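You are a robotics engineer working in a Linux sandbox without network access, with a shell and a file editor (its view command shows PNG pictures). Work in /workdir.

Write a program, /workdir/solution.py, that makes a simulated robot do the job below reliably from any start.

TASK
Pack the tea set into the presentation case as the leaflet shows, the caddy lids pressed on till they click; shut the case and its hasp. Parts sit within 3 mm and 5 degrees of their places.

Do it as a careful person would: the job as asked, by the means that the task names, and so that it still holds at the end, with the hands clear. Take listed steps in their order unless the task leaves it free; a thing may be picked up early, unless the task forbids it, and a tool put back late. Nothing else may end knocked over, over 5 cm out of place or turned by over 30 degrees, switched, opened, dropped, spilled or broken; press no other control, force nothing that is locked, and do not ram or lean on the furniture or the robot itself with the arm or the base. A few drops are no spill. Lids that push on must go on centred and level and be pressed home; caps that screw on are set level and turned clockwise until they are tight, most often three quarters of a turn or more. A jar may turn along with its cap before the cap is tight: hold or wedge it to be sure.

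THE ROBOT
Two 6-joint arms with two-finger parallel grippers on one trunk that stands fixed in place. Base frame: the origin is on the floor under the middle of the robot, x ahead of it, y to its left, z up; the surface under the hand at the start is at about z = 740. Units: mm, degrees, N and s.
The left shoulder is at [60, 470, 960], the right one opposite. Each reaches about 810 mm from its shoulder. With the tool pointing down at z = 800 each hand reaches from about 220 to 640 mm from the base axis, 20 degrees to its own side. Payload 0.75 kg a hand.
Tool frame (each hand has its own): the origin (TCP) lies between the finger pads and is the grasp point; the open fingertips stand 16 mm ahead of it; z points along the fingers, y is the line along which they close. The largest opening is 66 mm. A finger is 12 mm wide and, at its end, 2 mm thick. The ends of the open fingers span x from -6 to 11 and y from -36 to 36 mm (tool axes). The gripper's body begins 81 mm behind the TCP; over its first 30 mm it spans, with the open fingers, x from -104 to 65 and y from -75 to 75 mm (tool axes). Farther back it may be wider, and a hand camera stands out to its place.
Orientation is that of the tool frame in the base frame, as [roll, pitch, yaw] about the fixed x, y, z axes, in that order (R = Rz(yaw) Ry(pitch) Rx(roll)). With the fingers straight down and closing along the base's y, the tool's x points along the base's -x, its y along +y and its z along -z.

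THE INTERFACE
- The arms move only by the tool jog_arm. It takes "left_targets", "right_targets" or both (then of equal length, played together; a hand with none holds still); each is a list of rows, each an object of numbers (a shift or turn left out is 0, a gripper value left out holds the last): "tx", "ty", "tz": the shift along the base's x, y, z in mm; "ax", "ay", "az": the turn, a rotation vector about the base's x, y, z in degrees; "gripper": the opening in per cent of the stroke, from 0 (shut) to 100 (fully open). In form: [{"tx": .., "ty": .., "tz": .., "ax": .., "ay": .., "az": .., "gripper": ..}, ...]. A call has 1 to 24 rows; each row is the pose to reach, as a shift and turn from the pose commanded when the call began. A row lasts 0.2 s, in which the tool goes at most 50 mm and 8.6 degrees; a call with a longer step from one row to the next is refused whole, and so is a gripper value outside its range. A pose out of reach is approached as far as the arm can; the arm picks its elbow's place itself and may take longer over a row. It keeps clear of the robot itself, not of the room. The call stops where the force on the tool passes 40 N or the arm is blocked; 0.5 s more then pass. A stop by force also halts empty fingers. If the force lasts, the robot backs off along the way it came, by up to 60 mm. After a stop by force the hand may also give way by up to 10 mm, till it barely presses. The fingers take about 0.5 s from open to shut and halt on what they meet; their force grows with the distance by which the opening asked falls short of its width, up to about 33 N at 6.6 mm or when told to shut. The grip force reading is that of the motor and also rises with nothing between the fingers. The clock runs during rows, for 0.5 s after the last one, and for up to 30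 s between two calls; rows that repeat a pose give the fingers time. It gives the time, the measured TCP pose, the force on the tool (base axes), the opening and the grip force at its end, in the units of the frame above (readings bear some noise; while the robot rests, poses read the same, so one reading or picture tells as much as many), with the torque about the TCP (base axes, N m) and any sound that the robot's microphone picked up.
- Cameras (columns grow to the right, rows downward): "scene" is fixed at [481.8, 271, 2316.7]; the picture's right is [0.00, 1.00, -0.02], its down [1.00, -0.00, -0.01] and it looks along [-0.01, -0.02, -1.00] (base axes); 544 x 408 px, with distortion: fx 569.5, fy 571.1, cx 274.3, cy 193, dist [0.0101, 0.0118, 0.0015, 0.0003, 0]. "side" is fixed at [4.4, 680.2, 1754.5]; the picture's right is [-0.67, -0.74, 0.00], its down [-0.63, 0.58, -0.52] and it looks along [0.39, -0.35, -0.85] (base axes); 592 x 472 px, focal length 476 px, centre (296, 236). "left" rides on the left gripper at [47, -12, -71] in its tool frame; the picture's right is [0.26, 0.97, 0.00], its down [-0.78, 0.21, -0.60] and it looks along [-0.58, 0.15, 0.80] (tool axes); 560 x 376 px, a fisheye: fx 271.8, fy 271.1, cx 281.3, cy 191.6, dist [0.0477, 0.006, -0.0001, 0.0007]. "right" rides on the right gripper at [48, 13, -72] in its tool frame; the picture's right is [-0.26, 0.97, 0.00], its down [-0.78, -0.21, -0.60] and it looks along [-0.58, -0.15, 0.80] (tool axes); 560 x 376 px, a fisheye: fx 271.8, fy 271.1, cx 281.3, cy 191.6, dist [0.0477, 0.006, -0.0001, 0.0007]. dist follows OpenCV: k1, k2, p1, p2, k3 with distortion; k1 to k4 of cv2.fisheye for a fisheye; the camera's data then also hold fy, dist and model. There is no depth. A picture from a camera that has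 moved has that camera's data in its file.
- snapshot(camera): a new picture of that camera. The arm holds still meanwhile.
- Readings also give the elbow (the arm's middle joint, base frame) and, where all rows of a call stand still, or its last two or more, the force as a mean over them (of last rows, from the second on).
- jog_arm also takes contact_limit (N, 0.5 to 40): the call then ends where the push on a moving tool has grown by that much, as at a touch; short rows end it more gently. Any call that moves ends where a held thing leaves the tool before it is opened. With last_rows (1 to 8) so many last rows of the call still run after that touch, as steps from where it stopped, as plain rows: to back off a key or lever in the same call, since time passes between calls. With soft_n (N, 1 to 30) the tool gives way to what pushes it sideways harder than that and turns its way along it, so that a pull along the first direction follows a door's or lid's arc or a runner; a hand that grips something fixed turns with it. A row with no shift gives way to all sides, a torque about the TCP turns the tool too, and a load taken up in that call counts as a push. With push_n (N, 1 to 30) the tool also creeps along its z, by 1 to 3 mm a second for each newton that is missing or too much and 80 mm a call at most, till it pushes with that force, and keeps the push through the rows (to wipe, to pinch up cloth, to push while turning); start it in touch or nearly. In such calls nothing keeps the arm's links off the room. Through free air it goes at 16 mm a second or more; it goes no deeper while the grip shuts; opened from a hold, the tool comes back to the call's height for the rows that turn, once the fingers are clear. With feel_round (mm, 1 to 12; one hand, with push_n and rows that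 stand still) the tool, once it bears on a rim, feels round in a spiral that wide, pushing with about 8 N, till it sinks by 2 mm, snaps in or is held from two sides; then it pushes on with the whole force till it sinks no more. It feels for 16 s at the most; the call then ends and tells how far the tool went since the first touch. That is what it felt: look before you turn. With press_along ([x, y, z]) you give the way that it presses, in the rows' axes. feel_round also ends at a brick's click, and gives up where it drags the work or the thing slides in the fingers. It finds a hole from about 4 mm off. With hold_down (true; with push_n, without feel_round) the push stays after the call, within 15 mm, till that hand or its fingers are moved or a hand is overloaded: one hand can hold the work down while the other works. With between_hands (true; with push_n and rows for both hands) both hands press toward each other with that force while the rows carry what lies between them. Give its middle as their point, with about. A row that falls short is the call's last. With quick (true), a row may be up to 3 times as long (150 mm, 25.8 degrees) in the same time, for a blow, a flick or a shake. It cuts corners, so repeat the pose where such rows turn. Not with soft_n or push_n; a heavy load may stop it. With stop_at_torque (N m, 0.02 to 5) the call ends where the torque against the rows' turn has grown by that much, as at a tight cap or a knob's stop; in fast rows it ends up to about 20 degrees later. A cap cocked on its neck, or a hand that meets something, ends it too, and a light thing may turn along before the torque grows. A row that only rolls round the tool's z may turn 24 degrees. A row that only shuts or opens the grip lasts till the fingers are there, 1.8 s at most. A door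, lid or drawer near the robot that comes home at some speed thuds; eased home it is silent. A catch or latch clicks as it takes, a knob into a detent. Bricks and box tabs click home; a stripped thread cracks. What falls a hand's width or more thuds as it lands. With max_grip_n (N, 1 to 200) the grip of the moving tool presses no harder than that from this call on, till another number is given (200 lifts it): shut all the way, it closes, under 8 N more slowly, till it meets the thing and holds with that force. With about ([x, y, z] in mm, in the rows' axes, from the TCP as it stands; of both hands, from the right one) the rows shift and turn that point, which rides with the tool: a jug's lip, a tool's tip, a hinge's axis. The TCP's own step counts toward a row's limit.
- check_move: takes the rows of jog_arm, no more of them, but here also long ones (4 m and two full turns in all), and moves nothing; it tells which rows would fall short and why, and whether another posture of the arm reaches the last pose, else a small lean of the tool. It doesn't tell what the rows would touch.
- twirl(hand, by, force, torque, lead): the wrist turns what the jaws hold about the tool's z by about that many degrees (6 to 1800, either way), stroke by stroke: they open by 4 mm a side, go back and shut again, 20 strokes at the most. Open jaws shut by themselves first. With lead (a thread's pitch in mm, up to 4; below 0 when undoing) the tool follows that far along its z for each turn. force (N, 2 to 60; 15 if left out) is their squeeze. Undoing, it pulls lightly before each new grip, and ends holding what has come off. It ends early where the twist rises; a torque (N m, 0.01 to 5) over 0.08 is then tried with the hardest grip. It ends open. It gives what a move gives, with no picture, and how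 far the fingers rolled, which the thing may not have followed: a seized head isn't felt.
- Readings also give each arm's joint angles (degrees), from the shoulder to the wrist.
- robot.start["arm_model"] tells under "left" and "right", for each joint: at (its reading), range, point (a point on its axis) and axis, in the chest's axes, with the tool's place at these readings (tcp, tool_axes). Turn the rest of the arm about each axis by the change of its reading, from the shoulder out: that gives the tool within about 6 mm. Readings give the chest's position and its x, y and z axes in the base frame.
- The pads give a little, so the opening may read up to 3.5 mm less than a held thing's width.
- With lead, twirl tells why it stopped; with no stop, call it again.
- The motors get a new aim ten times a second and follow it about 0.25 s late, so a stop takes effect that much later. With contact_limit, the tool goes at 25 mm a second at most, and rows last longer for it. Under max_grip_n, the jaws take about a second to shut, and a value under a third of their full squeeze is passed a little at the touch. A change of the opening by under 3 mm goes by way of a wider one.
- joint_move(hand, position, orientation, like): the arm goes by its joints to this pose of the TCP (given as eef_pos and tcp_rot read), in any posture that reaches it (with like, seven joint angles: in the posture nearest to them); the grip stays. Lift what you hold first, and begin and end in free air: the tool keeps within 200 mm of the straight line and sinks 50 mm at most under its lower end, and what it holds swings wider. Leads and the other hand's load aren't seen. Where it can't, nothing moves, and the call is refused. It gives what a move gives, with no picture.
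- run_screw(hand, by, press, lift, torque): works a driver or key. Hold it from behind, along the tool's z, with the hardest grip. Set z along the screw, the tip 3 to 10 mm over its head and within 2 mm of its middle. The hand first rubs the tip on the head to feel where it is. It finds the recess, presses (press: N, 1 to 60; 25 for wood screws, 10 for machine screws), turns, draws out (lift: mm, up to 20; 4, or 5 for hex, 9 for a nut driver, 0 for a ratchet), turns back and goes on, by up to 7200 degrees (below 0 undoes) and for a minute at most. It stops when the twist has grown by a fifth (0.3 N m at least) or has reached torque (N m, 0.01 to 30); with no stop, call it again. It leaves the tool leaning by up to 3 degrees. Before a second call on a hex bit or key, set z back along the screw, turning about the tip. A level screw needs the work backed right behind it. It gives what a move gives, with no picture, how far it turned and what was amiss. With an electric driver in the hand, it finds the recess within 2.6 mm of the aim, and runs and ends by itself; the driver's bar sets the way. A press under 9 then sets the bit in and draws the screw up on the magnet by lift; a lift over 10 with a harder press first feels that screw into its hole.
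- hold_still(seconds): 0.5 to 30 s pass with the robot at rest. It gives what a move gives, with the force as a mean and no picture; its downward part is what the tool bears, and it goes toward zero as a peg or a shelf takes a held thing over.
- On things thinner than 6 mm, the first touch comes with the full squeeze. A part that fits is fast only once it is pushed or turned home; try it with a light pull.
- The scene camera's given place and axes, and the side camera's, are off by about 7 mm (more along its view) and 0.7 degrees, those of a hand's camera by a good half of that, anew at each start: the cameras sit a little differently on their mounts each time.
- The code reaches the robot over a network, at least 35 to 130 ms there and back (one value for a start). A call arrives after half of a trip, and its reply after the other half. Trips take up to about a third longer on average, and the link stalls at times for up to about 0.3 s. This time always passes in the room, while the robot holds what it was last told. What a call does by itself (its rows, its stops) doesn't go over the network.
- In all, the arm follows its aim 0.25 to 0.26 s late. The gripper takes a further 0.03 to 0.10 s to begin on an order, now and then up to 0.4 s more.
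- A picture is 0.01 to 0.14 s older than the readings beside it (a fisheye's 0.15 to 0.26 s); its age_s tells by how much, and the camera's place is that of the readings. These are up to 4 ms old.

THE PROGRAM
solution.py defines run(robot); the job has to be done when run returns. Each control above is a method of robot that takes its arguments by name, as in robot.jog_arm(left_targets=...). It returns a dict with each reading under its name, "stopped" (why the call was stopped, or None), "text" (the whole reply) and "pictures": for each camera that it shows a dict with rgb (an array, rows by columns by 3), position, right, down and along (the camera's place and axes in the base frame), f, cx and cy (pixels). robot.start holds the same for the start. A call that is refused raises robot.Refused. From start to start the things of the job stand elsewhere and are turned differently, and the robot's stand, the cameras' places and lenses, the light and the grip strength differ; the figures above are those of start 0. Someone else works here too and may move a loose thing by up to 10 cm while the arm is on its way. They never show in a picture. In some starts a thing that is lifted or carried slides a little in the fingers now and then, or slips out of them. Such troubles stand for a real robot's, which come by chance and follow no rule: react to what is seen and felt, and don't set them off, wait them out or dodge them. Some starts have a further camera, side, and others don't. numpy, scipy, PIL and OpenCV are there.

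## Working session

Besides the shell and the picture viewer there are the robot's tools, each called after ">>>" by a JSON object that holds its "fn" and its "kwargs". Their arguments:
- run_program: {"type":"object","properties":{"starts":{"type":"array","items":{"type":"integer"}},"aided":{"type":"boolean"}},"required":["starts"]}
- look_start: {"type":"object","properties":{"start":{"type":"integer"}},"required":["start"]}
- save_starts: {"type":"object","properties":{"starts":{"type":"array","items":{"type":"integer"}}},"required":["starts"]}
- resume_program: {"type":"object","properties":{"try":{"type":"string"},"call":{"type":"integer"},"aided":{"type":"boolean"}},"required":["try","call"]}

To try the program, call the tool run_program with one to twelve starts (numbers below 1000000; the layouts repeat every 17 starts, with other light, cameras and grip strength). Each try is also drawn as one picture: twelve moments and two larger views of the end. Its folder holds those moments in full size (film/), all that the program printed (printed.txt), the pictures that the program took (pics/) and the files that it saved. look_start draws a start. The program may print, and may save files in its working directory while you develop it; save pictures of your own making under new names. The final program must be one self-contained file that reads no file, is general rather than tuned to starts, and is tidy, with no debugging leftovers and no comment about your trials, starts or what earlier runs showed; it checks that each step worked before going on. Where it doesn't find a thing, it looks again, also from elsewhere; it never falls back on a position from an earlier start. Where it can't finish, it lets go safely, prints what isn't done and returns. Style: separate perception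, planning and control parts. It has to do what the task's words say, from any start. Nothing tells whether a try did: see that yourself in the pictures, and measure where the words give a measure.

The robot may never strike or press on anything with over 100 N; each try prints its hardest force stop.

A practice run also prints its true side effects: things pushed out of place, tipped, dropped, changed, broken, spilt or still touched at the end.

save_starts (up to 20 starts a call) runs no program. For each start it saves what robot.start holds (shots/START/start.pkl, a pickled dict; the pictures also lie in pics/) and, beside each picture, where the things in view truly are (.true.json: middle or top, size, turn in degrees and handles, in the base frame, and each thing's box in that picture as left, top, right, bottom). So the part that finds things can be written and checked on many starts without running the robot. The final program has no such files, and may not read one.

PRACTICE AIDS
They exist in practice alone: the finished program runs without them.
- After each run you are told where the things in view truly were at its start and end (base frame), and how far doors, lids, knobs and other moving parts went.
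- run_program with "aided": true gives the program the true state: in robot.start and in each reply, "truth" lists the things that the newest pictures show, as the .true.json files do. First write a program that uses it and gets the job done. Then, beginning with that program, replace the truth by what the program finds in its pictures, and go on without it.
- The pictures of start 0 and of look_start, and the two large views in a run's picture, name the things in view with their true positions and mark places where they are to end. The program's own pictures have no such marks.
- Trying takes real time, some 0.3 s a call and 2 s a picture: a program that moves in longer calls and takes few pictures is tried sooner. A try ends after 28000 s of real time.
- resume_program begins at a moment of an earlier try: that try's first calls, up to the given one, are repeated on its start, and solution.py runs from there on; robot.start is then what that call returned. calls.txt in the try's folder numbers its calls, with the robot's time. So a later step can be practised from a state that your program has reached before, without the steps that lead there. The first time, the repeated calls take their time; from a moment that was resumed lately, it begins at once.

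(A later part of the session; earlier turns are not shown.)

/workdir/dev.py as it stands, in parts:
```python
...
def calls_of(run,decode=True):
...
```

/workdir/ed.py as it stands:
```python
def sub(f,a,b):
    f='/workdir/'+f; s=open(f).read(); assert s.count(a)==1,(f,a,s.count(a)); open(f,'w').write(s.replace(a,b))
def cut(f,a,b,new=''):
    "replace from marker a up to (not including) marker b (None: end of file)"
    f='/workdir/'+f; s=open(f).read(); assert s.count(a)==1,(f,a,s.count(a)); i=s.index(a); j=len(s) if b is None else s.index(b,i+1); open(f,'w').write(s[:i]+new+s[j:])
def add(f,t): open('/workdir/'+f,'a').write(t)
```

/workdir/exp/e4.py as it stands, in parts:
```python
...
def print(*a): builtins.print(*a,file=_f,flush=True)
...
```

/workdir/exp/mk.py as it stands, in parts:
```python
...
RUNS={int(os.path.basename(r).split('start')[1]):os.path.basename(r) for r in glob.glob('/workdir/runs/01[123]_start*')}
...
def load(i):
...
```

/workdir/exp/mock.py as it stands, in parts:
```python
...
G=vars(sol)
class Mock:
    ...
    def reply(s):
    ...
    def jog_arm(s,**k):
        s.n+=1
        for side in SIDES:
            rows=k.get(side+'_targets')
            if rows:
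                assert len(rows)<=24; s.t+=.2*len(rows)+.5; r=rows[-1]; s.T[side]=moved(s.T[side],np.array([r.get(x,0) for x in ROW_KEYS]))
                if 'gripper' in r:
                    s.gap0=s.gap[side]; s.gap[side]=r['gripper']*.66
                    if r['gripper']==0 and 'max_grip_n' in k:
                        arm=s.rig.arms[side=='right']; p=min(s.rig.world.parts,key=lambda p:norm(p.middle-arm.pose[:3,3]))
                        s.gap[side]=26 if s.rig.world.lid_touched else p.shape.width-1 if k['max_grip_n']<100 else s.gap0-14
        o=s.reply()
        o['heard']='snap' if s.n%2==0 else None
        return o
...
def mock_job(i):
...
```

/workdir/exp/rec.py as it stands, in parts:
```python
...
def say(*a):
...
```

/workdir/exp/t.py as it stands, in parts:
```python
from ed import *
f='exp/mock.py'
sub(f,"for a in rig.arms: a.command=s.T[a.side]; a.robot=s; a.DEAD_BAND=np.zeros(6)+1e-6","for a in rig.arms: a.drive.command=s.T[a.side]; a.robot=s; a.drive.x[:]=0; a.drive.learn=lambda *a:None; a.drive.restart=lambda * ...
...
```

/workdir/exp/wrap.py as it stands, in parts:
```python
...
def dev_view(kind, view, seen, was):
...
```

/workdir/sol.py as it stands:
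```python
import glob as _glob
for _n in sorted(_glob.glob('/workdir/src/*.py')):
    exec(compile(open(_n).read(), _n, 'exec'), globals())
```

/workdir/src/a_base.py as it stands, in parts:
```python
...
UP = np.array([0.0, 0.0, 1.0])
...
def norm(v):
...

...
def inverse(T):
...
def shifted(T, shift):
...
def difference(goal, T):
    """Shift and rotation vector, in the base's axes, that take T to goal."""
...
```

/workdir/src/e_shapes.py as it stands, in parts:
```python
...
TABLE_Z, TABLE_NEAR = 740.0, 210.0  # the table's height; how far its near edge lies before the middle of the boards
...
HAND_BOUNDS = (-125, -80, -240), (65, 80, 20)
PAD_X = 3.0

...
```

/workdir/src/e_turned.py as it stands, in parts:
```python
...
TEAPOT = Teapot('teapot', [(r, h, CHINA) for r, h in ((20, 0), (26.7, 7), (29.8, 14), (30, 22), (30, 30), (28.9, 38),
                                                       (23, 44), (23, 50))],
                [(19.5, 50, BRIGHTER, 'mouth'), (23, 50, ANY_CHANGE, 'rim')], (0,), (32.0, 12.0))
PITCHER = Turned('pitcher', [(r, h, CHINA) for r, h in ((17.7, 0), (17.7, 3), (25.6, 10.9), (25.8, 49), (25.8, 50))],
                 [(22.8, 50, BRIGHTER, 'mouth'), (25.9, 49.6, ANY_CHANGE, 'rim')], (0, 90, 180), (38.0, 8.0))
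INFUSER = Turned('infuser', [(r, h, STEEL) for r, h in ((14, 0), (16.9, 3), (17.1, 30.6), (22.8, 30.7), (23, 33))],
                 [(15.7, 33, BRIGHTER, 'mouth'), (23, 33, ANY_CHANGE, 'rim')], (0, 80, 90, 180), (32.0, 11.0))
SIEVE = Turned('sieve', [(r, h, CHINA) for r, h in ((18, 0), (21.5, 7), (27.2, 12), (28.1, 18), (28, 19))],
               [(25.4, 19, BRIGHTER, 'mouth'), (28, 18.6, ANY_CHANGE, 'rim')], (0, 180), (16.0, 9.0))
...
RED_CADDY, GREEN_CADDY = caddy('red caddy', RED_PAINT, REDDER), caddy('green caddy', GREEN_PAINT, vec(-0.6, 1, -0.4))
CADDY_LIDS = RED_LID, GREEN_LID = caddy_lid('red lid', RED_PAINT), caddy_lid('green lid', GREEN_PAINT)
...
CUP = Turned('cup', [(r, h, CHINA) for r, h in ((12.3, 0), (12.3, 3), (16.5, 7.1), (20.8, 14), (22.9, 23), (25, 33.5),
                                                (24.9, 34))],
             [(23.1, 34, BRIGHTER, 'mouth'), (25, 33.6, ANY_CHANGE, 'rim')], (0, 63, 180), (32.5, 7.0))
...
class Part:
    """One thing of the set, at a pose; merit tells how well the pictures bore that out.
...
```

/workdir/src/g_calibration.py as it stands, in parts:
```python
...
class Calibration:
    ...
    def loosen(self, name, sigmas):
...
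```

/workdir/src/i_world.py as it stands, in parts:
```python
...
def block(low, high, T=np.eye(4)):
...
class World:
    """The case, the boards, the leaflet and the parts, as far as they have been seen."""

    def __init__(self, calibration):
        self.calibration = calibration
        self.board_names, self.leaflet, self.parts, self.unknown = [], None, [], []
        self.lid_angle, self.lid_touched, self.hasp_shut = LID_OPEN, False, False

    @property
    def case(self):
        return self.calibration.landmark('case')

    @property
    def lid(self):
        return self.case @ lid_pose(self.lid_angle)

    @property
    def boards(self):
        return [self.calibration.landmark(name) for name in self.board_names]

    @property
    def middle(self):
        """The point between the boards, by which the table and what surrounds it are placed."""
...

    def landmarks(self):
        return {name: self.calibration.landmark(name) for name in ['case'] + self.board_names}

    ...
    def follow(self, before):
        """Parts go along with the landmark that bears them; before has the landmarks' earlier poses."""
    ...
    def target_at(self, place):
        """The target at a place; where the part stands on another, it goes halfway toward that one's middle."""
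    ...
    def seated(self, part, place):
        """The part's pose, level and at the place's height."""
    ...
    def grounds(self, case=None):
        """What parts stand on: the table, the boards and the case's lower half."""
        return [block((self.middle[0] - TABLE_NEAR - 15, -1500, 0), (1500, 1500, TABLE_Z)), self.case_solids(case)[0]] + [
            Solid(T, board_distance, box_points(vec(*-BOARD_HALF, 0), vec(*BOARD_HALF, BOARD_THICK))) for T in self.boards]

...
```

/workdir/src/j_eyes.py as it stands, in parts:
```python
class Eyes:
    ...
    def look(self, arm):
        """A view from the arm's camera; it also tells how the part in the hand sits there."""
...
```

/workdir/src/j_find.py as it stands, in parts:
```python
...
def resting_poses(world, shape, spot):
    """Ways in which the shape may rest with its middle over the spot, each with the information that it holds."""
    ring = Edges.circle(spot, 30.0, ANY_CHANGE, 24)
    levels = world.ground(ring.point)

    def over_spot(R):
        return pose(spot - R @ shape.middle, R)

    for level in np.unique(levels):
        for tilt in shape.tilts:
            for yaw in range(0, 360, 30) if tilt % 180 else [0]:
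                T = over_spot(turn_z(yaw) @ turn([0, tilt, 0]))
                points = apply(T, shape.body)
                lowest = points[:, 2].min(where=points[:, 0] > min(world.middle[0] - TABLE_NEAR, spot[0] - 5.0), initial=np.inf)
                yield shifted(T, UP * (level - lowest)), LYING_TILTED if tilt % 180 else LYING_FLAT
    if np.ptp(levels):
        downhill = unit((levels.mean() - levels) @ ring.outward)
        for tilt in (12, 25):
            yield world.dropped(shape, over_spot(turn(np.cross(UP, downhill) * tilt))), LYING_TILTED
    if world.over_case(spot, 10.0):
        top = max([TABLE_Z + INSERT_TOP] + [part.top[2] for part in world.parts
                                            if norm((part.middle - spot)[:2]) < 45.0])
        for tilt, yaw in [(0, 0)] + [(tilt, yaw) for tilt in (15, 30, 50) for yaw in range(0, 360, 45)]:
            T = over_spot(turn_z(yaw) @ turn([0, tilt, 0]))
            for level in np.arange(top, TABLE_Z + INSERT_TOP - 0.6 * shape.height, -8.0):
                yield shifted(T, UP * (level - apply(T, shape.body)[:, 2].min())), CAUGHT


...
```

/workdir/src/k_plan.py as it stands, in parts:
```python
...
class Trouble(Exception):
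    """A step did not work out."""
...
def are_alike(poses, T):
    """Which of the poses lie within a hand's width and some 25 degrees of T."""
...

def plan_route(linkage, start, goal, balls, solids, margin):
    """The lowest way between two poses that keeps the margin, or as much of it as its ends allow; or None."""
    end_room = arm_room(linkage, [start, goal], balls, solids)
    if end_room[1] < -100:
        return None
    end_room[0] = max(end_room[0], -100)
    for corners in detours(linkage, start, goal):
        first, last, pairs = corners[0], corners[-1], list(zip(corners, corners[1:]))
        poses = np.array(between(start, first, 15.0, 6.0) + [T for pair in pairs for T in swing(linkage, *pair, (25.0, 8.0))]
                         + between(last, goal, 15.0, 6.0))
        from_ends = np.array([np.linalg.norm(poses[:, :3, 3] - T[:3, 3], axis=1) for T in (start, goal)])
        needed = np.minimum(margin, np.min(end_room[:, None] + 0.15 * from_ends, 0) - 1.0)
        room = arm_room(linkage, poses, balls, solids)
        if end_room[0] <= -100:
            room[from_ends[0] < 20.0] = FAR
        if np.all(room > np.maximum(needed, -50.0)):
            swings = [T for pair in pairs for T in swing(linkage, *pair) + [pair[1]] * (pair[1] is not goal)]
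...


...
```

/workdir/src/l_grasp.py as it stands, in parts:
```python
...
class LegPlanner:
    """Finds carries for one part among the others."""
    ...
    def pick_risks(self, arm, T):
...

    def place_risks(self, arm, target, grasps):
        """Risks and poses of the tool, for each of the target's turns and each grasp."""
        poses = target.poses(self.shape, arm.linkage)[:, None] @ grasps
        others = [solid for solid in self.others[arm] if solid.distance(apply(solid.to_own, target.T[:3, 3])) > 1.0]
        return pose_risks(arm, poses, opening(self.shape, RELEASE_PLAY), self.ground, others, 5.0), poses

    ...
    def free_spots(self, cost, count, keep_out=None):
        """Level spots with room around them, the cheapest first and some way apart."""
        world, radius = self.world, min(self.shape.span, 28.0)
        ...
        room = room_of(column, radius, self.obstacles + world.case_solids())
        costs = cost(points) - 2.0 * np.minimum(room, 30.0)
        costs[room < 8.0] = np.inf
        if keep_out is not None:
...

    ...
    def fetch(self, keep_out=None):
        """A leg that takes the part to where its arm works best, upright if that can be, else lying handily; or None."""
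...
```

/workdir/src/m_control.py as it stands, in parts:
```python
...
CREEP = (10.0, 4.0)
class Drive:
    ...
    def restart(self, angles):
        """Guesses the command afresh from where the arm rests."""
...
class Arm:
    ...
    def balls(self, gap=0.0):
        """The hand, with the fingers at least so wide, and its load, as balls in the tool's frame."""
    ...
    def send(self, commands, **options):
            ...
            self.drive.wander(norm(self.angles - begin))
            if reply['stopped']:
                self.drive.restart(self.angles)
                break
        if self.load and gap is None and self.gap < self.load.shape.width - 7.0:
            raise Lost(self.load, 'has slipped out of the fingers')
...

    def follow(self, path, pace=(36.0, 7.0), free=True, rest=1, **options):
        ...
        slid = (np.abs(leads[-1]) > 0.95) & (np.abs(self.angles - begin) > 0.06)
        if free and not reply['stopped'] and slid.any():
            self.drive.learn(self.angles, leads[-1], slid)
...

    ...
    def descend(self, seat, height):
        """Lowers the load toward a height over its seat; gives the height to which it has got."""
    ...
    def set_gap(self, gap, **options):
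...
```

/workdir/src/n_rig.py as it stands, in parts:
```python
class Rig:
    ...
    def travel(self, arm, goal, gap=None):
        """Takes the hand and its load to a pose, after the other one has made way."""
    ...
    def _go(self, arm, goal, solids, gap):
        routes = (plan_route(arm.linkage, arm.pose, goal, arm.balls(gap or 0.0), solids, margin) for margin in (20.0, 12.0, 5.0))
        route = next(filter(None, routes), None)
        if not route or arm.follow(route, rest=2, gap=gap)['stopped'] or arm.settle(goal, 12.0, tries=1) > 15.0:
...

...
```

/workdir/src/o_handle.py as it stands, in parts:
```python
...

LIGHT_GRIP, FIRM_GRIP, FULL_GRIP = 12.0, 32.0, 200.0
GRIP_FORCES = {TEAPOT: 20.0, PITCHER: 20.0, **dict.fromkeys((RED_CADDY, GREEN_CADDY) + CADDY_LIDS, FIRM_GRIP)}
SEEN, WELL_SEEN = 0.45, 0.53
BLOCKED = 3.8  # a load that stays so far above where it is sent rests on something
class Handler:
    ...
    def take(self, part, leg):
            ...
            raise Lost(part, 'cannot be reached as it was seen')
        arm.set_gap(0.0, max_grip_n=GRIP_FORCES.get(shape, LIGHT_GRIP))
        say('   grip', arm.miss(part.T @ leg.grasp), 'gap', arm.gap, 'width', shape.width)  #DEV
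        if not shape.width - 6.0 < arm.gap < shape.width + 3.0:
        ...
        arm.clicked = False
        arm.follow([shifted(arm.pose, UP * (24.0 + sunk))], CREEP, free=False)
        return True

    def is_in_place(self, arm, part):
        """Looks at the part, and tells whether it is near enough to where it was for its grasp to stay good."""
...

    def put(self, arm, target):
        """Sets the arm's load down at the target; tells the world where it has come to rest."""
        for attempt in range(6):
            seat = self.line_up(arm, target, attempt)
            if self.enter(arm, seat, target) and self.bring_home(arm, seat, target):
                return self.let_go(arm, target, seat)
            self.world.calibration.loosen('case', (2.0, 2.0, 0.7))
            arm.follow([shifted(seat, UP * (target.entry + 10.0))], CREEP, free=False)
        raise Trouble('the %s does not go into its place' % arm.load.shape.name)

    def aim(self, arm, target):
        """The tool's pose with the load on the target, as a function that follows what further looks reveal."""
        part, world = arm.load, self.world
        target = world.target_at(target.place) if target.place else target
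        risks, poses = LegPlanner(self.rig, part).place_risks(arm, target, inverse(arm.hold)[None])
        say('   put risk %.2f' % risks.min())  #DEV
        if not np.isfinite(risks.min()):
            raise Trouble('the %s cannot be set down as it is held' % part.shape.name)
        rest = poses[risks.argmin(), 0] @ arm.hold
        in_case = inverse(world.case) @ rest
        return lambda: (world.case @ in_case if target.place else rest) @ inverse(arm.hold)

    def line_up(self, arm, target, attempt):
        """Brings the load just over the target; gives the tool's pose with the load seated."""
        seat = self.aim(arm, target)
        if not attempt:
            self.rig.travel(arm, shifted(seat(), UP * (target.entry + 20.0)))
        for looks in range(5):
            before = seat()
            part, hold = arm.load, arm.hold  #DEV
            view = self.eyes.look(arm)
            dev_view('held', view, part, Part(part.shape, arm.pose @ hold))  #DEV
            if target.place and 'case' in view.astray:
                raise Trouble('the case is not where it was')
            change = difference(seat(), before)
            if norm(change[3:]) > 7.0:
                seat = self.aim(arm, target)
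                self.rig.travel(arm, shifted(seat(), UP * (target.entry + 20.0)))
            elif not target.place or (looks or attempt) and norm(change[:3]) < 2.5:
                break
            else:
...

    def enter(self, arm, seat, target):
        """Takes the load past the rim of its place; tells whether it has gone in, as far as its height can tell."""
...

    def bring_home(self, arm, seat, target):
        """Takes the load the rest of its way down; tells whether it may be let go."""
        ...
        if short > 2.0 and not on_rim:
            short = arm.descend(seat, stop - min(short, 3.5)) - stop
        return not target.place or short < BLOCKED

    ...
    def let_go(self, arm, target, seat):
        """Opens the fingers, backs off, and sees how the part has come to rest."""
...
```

```bash
cd /workdir; cat > /tmp/e.py <<'E'
from ed import *
# command estimate after a move that fell short
sub('src/m_control.py','''            if reply['stopped']:
                self.drive.restart(self.angles)
                break
''','''            if reply['stopped'] or 'out of reach' in reply['text']:
                self.drive.restart(self.angles)
            if reply['stopped']:
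                break
''')
sub('src/m_control.py','''        if free and not reply['stopped'] and slid.any():''','''        if free and not reply['stopped'] and 'out of reach' not in reply['text'] and slid.any():''')
# aim / line_up
cut('src/o_handle.py','    def put(self, arm, target):','    def enter(self','''    def put(self, arm, target):
        """Sets the arm's load down at the target; tells the world where it has come to rest."""
        for _ in range(6):
            seat = self.line_up(arm, target)
            if self.enter(arm, seat, target) and self.bring_home(arm, seat, target):
                return self.let_go(arm, target, seat)
            self.world.calibration.loosen('case', (2.0, 2.0, 0.7))
            arm.follow([shifted(seat, UP * (target.entry + 10.0))], CREEP, free=False)
        raise Trouble('the %s does not go into its place' % arm.load.shape.name)

    def aim(self, arm, target):
        """The tool's pose with the load on the target, as a function that follows what further looks reveal."""
        part, world = arm.load, self.world
        target = world.target_at(target.place) if target.place else target
        risks, poses = LegPlanner(self.rig, part).place_risks(arm, target, inverse(arm.hold)[None], 8.0)
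        say('   put risk %.2f' % risks.min())  #DEV
        if not np.isfinite(risks.min()):
            raise Trouble('the %s cannot be set down as it is held' % part.shape.name)
        risks = risks[:, 0] * np.where(are_alike(poses[:, 0], arm.pose), 0.5, 1.0)
        rest = poses[risks.argmin(), 0] @ arm.hold
        in_case = inverse(world.case) @ rest
        return lambda: (world.case @ in_case if target.place else rest) @ inverse(arm.hold)

    def line_up(self, arm, target):
        """Brings the load just over the target; gives the tool's pose with the load seated."""
        seat, part = self.aim(arm, target), arm.load
        for _ in range(6):
            off = difference(shifted(seat(), UP * (target.entry + 8.0)), arm.pose)
            if norm(off[:2]) > 25.0 or norm(off[3:]) > 8.0:
                self.rig.travel(arm, shifted(seat(), UP * (target.entry + 20.0)))
                off[2] = -12.0
            elif norm(off[:3]) > 4.0:
                arm.follow([shifted(seat(), UP * (target.entry + 8.0))], CREEP, rest=2)
                off[2] = 0.0
            before = seat()
            hold = arm.hold  #DEV
            view = self.eyes.look(arm)
            dev_view('held', view, part, Part(part.shape, arm.pose @ hold))  #DEV
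            if target.place and 'case' in view.astray:
                raise Trouble('the case is not where it was')
            change = difference(seat(), before)
            if norm(change[3:]) > 7.0:
                seat = self.aim(arm, target)
            elif not target.place or off[2] > -6.0 and norm(change[:3]) < 2.5:
                return seat()
        raise Trouble('the %s cannot be lined up' % part.shape.name)

''')
sub('src/o_handle.py','''            short = arm.descend(seat, stop - min(short, 3.5)) - stop
''','''            short = min(arm.descend(seat, stop - min(short, 3.5)) - stop, short)
''')
sub('src/l_grasp.py','''    def place_risks(self, arm, target, grasps):
        """Risks and poses of the tool, for each of the target's turns and each grasp."""''','''    def place_risks(self, arm, target, grasps, dip=5.0):
        """Risks and poses of the tool, for each of the target's turns and each grasp."""''')
sub('src/l_grasp.py','self.ground, others, 5.0), poses','self.ground, others, dip), poses')
sub('src/l_grasp.py','''        """Level spots with room around them, the cheapest first and some way apart."""''','''        """Level spots with room around them, back from the table's edge, the cheapest first and some way apart."""''')
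sub('src/l_grasp.py','''        costs = cost(points) - 2.0 * np.minimum(room, 30.0)
''','''        costs = cost(points) - 2.0 * np.minimum(room, 30.0) + 0.025 * np.maximum(world.edge + 110.0 - points[:, 0], 0.0) ** 2
''')
sub('src/i_world.py','''    def landmarks(self):''','''    @property
    def edge(self):
        """How far ahead the table begins."""
        return self.middle[0] - TABLE_NEAR

    def landmarks(self):''')
sub('src/i_world.py','block((self.middle[0] - TABLE_NEAR - 15,','block((self.edge - 15,')
sub('src/j_find.py','min(world.middle[0] - TABLE_NEAR, spot[0] - 5.0)','min(world.edge, spot[0] - 5.0)')
sub('src/k_plan.py','''def plan_route(linkage, start, goal, balls, solids, margin):
    """The lowest way between two poses that keeps the margin, or as much of it as its ends allow; or None."""
''','''def plan_route(linkage, start, goal, balls, solids, margin, nearest):
    """The lowest way between two poses that keeps the margin and has no x under nearest, as far as its ends allow."""
    nearest = min(nearest, start[0, 3] - 6.0, goal[0, 3] - 6.0)
''')
sub('src/k_plan.py','''        from_ends = np.array(''','''        if poses[:, 0, 3].min() < nearest:
            continue
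        from_ends = np.array(''')
sub('src/n_rig.py','''        routes = (plan_route(arm.linkage, arm.pose, goal, arm.balls(gap or 0.0), solids, margin) for margin in (20.0, 12.0, 5.0))
''','''        """Follows a route; if it can be, a load stays well over the table."""
        over_table = self.world.edge + 70.0 if arm.load else -np.inf
        limits = [(20.0, over_table), (12.0, over_table)] + [(12.0, -np.inf)] * bool(arm.load) + [(5.0, -np.inf)]
        routes = (plan_route(arm.linkage, arm.pose, goal, arm.balls(gap or 0.0), solids, *limit) for limit in limits)
''')
sub('src/e_shapes.py','PAD_X = 3.0','PAD_X = 2.0')
sub('src/o_handle.py','''LIGHT_GRIP, FIRM_GRIP, FULL_GRIP = 12.0, 32.0, 200.0
GRIP_FORCES = {TEAPOT: 20.0, PITCHER: 20.0, **dict.fromkeys((RED_CADDY, GREEN_CADDY) + CADDY_LIDS, FIRM_GRIP)}
''','''GENTLE_GRIP, LIGHT_GRIP, FIRM_GRIP, FULL_GRIP = 5.0, 12.0, 32.0, 200.0
GRIP_FORCES = {TEAPOT: 20.0, PITCHER: 20.0, **dict.fromkeys((RED_CADDY, GREEN_CADDY) + CADDY_LIDS, FIRM_GRIP)}
DELICATE = (INFUSER, SIEVE, CUP)  # they need no squeeze while they hang upright
''')
sub('src/o_handle.py','''        arm.follow([shifted(arm.pose, UP * (24.0 + sunk))], CREEP, free=False)
''','''        eased = {'max_grip_n': GENTLE_GRIP} if shape in DELICATE and part.tilt < 10.0 else {}
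        if eased:
            arm.set_gap(0.0, **eased)
            say('   eased gap', arm.gap, 'force', self.rig.robot.last[arm.side + '_finger_force'])  #DEV
        arm.follow([shifted(arm.pose, UP * (24.0 + sunk))], CREEP, free=False)
''')
E
./py /tmp/e.py; cat exp/wrap.py; cat exp/e13.py; cat exp/rec.py | head -40
```

```text
class _Saver(_pickle.Pickler):
    def persistent_id(s, o):
        if isinstance(o, Recorder): return ('robot',)
        if isinstance(o, type) and globals().get(o.__name__) is o and o.__module__ == Recorder.__module__: return ('g', o.__name__)
        if isinstance(o, (Turned, Scoop)): return ('s', o.name)
        if isinstance(o, Place): return ('p', o.name)
class _Loader(_pickle.Unpickler):
    def persistent_load(s, k):
        if k[0] == 'robot': return s.robot
        if k[0] == 'g': return globals()[k[1]]
        return next(x for x in (TEA_SET if k[0] == 's' else PLACES) if x.name == k[1])
_DEV = {}
def checkpoint(job, label=''):
    robot = _DEV['robot']; n = robot.n + _DEV.get('base', 0)
    say('== checkpoint', n, label, 't', robot.last['time_s'], 'cpu %.0f' % time.process_time())
    import gzip
    for v in job.rig.eyes.blank.values(): v.image = v.raw = v.labels = None; v.inset = np.round(v.inset)
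    with gzip.open('ck%d.pkl' % n, 'wb', 1) as f: _Saver(f, 4).dump(job)
def load_checkpoint(path, robot):
    import gzip
    L = _Loader(gzip.open(path, 'rb')); L.robot = robot
    return L.load()
def dev_begin(robot):
    "gives the recorder and the resumed job, if any"
    import os, re
    robot = _DEV['robot'] = Recorder(robot); job = None
    if robot.start['time_s'] > 0:
        run, n = open('/workdir/resume.txt').read().split()
        _DEV['base'] = int(n); job = load_checkpoint('/workdir/runs/%s/ck%s.pkl' % (run, n), robot)
    return robot, job
def dev_view(kind, view, seen, was):
    robot = _DEV['robot']; d = difference(seen.T, was.T)
    say('   %s #%d %s merit %.2f d %s tilt %.1f' % (kind, robot.n, seen.shape.name, seen.merit, d, seen.tilt), {k[0]: '%d/%d' % tuple(v) for k, v in view.support.items()}, view.astray or '')
    robot.note('view', what=kind, shape=seen.shape.name, T=seen.T, was=was.T, cam=view.T, merit=seen.merit, hidden=np.packbits(view.hidden))
def dev_note(kind, view, world):
    robot = _DEV['robot']
    say('   %s #%d' % (kind, robot.n), {k[0]: '%d/%d' % tuple(v) for k, v in getattr(view, 'support', {}).items()}, getattr(view, 'astray', '') or '')
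    robot.note('lidview', what=kind, cam=view.T, case=world.case, lid=world.lid_angle, hidden=np.packbits(view.hidden))
def dev_snap(rig, arm):
    side = arm.side
    picture = rig.robot.snapshot(camera=side)['pictures'][side]
    dev_note('snap', View(picture, arm.pose @ rig.calibration.mount(side)), rig.world)
    if 'side' in _DEV.get('cams', ()): rig.robot.snapshot(camera='side')
def dev_trouble(e):
    import traceback
    say('!! trouble:', e, '' if isinstance(e, Trouble) else traceback.format_exc())
    _DEV['troubles'] = _DEV.get('troubles', 0) + 1
    if _DEV['troubles'] > _DEV.get('most', 7): raise SystemError('too many troubles')

_stock = Rig.take_stock
def take_stock(self):
    _DEV['stock'] = _DEV.get('stock', 0) + 1
    if _DEV['stock'] > 7: raise SystemError('too many surveys')
    _stock(self)
Rig.take_stock = take_stock
def run(robot):
    robot, job = dev_begin(robot)
    job = job or Job(robot)
    job.rig.vain_eyes = getattr(job.rig, 'vain_eyes', [])
    try:
        job.work()
        print('DONE')
    except Trouble as e:
        print('FAILED', e); checkpoint(job, 'giving up'); _DEV['stock'] = 0
        job.give_up(e)
    except SystemError as e:
        print('FAILED', e)
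    checkpoint(job, 'end')
    print('calls', robot.n, 'cpu %.0f' % time.process_time(), 'case', job.world.case[:2, 3], heading(job.world.case[:3, 0]), 'missing', [s.name for s in job.world.missing()])

# ---------------- development wrapper (not part of the final program)
import pickle as _pickle
np.set_printoptions(suppress=True, precision=1, linewidth=200)
_LOGF = open('log.txt', 'w')
def say(*a):
    print(*a, file=_LOGF, flush=True)
class Recorder:
    def __init__(s, robot):
        s._r = robot; s.start = robot.start; s.Refused = robot.Refused; s.n = 0; s.last = robot.start
        s._f = open('calls.pkl', 'wb'); s._put('start', {}, robot.start)
    def _put(s, name, kw, o):
        o = dict(o)
        if o.get('pictures'):
            o['pictures'] = {c: dict(p, rgb=cv2.imencode('.png', np.asarray(p['rgb'])[..., :3], [cv2.IMWRITE_PNG_COMPRESSION, 1])[1].tobytes()) for c, p in o['pictures'].items()}
        _pickle.dump((name, kw, o), s._f); s._f.flush()
    def __getattr__(s, name):
        f = getattr(s._r, name)
        def call(**kw):
            o = f(**kw); s.n += 1; s._put(name, kw, o); s.last = o if 'time_s' in o else s.last
            extra = {k: v for k, v in o.items() if not k.startswith(('left_', 'right_', 'chest')) and k not in ('text', 'pictures', 'truth', 'time_s', 'stops so far') and 'allow a turn' not in k and not k.startswith('stopped in') and v}
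            if extra: say('   call', s.n, name, extra)
            return o
        return call
    def note(s, kind, **k):
        _pickle.dump(('note', dict(k, kind=kind, n=s.n), {}), s._f); s._f.flush()
```

```bash
cd /workdir; cat > /tmp/e.py <<'E'
from ed import *
cut('src/o_handle.py','    def line_up(self','    def enter(self','''    def line_up(self, arm, target):
        """Brings the load just over the target; gives the tool's pose with the load seated."""
        seat, part = self.aim(arm, target), arm.load
        for looks in range(7):
            before = seat()
            off = difference(before, arm.pose)
            near = norm(off[:2]) < 25.0 and norm(off[3:]) < 8.0
            if near:
                arm.follow([shifted(before, UP * (target.entry + 8.0))], CREEP, rest=2)
            else:
                self.rig.travel(arm, shifted(before, UP * (target.entry + 20.0)))
            hold = arm.hold  #DEV
            view = self.eyes.look(arm)
            dev_view('held', view, part, Part(part.shape, arm.pose @ hold))  #DEV
            if target.place and 'case' in view.astray:
                raise Trouble('the case is not where it was')
            change = difference(seat(), before)
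            if norm(change[3:]) > 7.0:
                seat = self.aim(arm, target)
            elif not target.place or near and (norm(change[:3]) < 2.5 or looks > 3):
                return seat()
        raise Trouble('the %s cannot be lined up' % part.shape.name)

''')
cut('src/o_handle.py','        eased = {','        return True\n\n    def is_in_place','''        if shape in DELICATE and part.tilt < 10.0:
            force = GENTLE_GRIP
        arm.follow([shifted(arm.pose, UP * (24.0 + sunk))], CREEP, free=False, max_grip_n=force)
        say('   lifted gap', arm.gap, 'force', self.rig.robot.last[arm.side + '_finger_force'])  #DEV
''')
sub('src/o_handle.py','''        arm.set_gap(0.0, max_grip_n=GRIP_FORCES.get(shape, LIGHT_GRIP))
''','''        force = GRIP_FORCES.get(shape, LIGHT_GRIP)
        arm.set_gap(0.0, max_grip_n=force)
''')
sub('exp/mock.py',"if r['gripper']==0 and 'max_grip_n' in k:","if r['gripper']==0 and 'max_grip_n' in k:")
E
./py /tmp/e.py; ./build exp/rec.py exp/wrap.py exp/e13.py; (./py exp/mock.py 0 2 4 > /tmp/m1.txt 2>&1 &  ./py exp/mock.py 1 5 9 > /tmp/m2.txt 2>&1; wait); cat /tmp/m1.txt /tmp/m2.txt | grep -v "final$" | cut -c1-110 | sed 's/ leg //; s/lean //; s/tilt 0//' | awk '{printf "%s | ", $0}' | sed 's/  */ /g; s/=====/\n/g'
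```

```text
3652 solution.py

 0 [502.77 179.29] [466.65 167.94] | way [(503.0, 179.0, -10), (478.0, 168.0, -21), (478.0, 168.0, -44), (478.0, 168.0, -67), (478.0, 168.0, -90)] | way [(503.0, 179.0, -10), (478.0, 168.0, -21), (478.0, 168.0, -44), (478.0, 168.0, -67), (478.0, 168.0, -90)] | way [(503.0, 179.0, -10), (478.0, 168.0, -21), (478.0, 168.0, -44), (478.0, 168.0, -67), (478.0, 168.0, -90)] | haul left 48.300000000000004 [-35. -78.85] 0 16 1.29 | infuser left risk 0.73 8 tilt 92 [487.8 526.4 765.04] | saucer 3 right risk 0.71 0 [354.65 -52.06 748. ] | cup 1 right risk 0.56 0 [322.65 7.94 740. ] | cup 2 right risk 0.61 10 [322.65 7.94 740. ] | cup 3 right risk 0.56 0 [322.65 7.94 740. ] | scoop right risk 1.76 0 [410.65 -52.06 748. ] | lid left 50 40 | hasp left 42 | calls 526 cpu 66 | 
 2 [601.33 74.49] [467.2 67.21] | way [(601.0, 74.0, 10), (558.0, 67.0, 4), (558.0, 67.0, -19), (558.0, 67.0, -43), (558.0, 67.0, -66), (558.0, | way [(601.0, 74.0, 10), (558.0, 67.0, 4), (558.0, 67.0, -19), (558.0, 67.0, -43), (558.0, 67.0, -66), (558.0, | way [(601.0, 74.0, 10), (558.0, 67.0, 4), (558.0, 67.0, -19), (558.0, 67.0, -43), (558.0, 67.0, -66), (558.0, | haul left 22.599999999999994 [-151.7 -24.49] 10 24 0.92 | red caddy left risk 1.09 0 [339.2 87.21 740. ] | green caddy left risk 0.83 0 [347.2 27.21 740. ] | green lid left risk 0.99 0 [347.2 27.21 740. ] | saucer 1 right risk 0.60 0 [331.2 39.21 740. ] | saucer 2 right risk 0.60 0 [331.2 39.21 740. ] | cup 2 right risk 0.56 0 [339.2 3.21 740. ] | scoop right risk 0.75 0 [331.2 3.21 740. ] | lid left 70 40 | hasp left 42 | calls 531 cpu 26 | 
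 4 [548.5 12.75] [505.59 17.57] | way [(548.0, 13.0, -87), (494.0, 18.0, -87)] ['sieve'] | way [(548.0, 13.0, -87), (494.0, 18.0, -87)] [] | haul left 48.300000000000004 [-109. -78.85] 0 5 1.29 | red caddy left risk 0.80 0 [353.59 1.57 740. ] | green caddy left risk 0.79 0 [353.59 1.57 740. ] | red lid left risk 0.81 12 tilt 12 [353.59 1.57 740. ] | green lid left risk 0.75 0 [353.59 1.57 740. ] | cup 4 right risk 1.07 18 tilt 62 [ 513.59 -394.43 751.79] | lid left 80 40 | hasp left 42 | calls 483 cpu 37 | 
 1 [556.02 83.94] [446.94 61.19] | way [(556.0, 84.0, -13), (502.0, 71.0, -13), (462.0, 61.0, -19), (462.0, 61.0, -43), (462.0, 61.0, -66), (462 | way [(556.0, 84.0, -13), (502.0, 71.0, -13), (462.0, 61.0, -19), (462.0, 61.0, -43), (462.0, 61.0, -66), (462 | way [(556.0, 84.0, -13), (502.0, 71.0, -13), (462.0, 61.0, -19), (462.0, 61.0, -43), (462.0, 61.0, -66), (462 | haul left 48.300000000000004 [-109. -78.85] 0 20 1.29 | red caddy left risk 0.84 0 [310.94 -2.81 740. ] | green caddy left risk 0.80 0 [310.94 -2.81 740. ] | green lid left risk 0.92 10 [310.94 -2.81 740. ] | saucer 2 right risk 0.58 0 [302.94 -2.81 740. ] | cup 1 right risk 0.56 0 [302.94 -2.81 740. ] | scoop right risk 0.74 0 [302.94 -2.81 740. ] | lid left 60 40 | hasp left 34 | calls 516 cpu 25 | 
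 5 [503.29 119.82] [460.79 123.78] | way [(503.0, 120.0, -20), (446.0, 124.0, -20), (446.0, 124.0, -44), (446.0, 124.0, -67), (446.0, 124.0, -90)] | way [(503.0, 120.0, -20), (446.0, 124.0, -20), (446.0, 124.0, -44), (446.0, 124.0, -67), (446.0, 124.0, -90)] | haul left 48.300000000000004 [-35. -78.85] 0 17 1.29 | packing the infuser: the infuser cannot be taken as it lies | !! the infuser cannot be taken as it lies | FAILED stock wanted: ['infuser'] | calls 69 cpu 34 | 
 9 [468.82 -27.09] [448.49 -20.74] | red caddy left risk 0.63 0 [312.49 -0.74 740. ] | green caddy left risk 0.58 0 [312.49 -0.74 740. ] | red lid left risk 0.72 0 [312.49 -0.74 740. ] | green lid left risk 0.68 0 [312.49 -0.74 740. ] | lid right 80 40 | hasp left 42 | calls 435 cpu 17 | 
```

```bash
cd /workdir; sed -n '/===== 5/,/=====/p' /tmp/m2.txt | cut -c1-140; cat > /tmp/a.py <<'E'
import sys; sys.path.insert(0,'/workdir/exp')
from mock import *
job,m=mock_job(5); w=job.world
p=next(p for p in w.parts if p.shape is INFUSER); print(p.middle,p.tilt,p.T[:3,2],w.edge,[(q.shape.name,q.middle.round()) for q in w.parts if 0<norm(q.middle-p.middle)<130])
for px in (3.0,2.5,2.0):
    G['PAD_X']=px
    L=LegPlanner(job.rig,p); print(px,[L.pick_risks(a,p.T).min() for a in job.rig.arms], L.fetch() and L.fetch().risk)
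E
./py /tmp/a.py; grep "leg infuser\|leg.*tilt [3-9]" runs/031_start5/log.txt | head -5
```

```text
===== 5 [503.29 119.82] [460.79 123.78]
 way [(503.0, 120.0, -20), (446.0, 124.0, -20), (446.0, 124.0, -44), (446.0, 124.0, -67), (446.0, 124.0, -90)] ['teapot lid']
 way [(503.0, 120.0, -20), (446.0, 124.0, -20), (446.0, 124.0, -44), (446.0, 124.0, -67), (446.0, 124.0, -90)] []
 haul left 48.300000000000004 [-35.   -78.85] lean 0 17 1.29
 leg teapot left risk 0.49 lean 0 tilt 0 final
 leg pitcher left risk 0.20 lean 0 tilt 0 final
packing the infuser: the infuser cannot be taken as it lies
!! the infuser cannot be taken as it lies
FAILED stock wanted: ['infuser']
calls 69 cpu 34
===== 9 [468.82 -27.09] [448.49 -20.74]
[781.1  242.94 756.5 ] 179.99992409061093 [-0. -0. -1.] 250.78596670566264 []
3.0 [np.float64(inf), np.float64(inf)] None
2.5 [np.float64(inf), np.float64(inf)] None
2.0 [np.float64(inf), np.float64(inf)] None
 leg infuser left risk 0.31 lean 10 tilt 19 final
 leg cup 3 right risk 0.92 lean 28 tilt 66 [ 449.5 -308.7  760.1]
 leg cup 3 right risk 0.45 lean 34 tilt 64 final
```

```bash
cd /workdir; ./py - <<'E'
import sys; sys.path.insert(0,'/workdir/exp')
from mk import *
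for i,run in enumerate(RUNS):
    seen={}
    for c in calls_of(run,False):
        if c[0]=='note': continue
        for t in c[2].get('truth') or []:
            if 'centre' in t: seen.setdefault((t['name'],round(t['centre'][0]/30),round(t['centre'][1]/30)),t)
    print(i,run,[(t['name'],[round(v) for v in t['centre']],t.get('tilt')) for t in seen.values() if t.get('tilt',0)>8])
E
grep -n "infuser" runs/031_start5/log.txt | head -5 | cut -c1-250
```

```text
4:  stock [('cup', np.float64(0.65), array([ 563., -222.,  765.]), 0), ('cup', np.float64(0.63), array([641., -98., 757.]), 0), ('infuser', np.float64(0.57), array([759., 285., 760.]), 80), ('scoop', np.float64(0.52), array([ 345., -322.,  756.]), 0)
5:  stock [('cup', np.float64(0.66), array([642., -97., 757.]), 0), ('cup', np.float64(0.69), array([ 563., -221.,  765.]), 0)] unsure 0 spots 0 missing ['infuser']
51:== checkpoint 114 packing the infuser t 239.2 cpu 61
53:  stock [('infuser', np.float64(0.72), array([279., 333., 760.]), 19)] unsure 0 spots 1 missing []
54:== checkpoint 143 packing the infuser t 287.9 cpu 69Traceback (most recent call last):
  File "<stdin>", line 5, in <module>
  File "/workdir/dev.py", line 43, in calls_of
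    f=open(run if '/' in run else f'/workdir/runs/{run}/calls.pkl','rb')
                  ^^^^^^^^^^
TypeError: argument of type 'int' is not iterable
```

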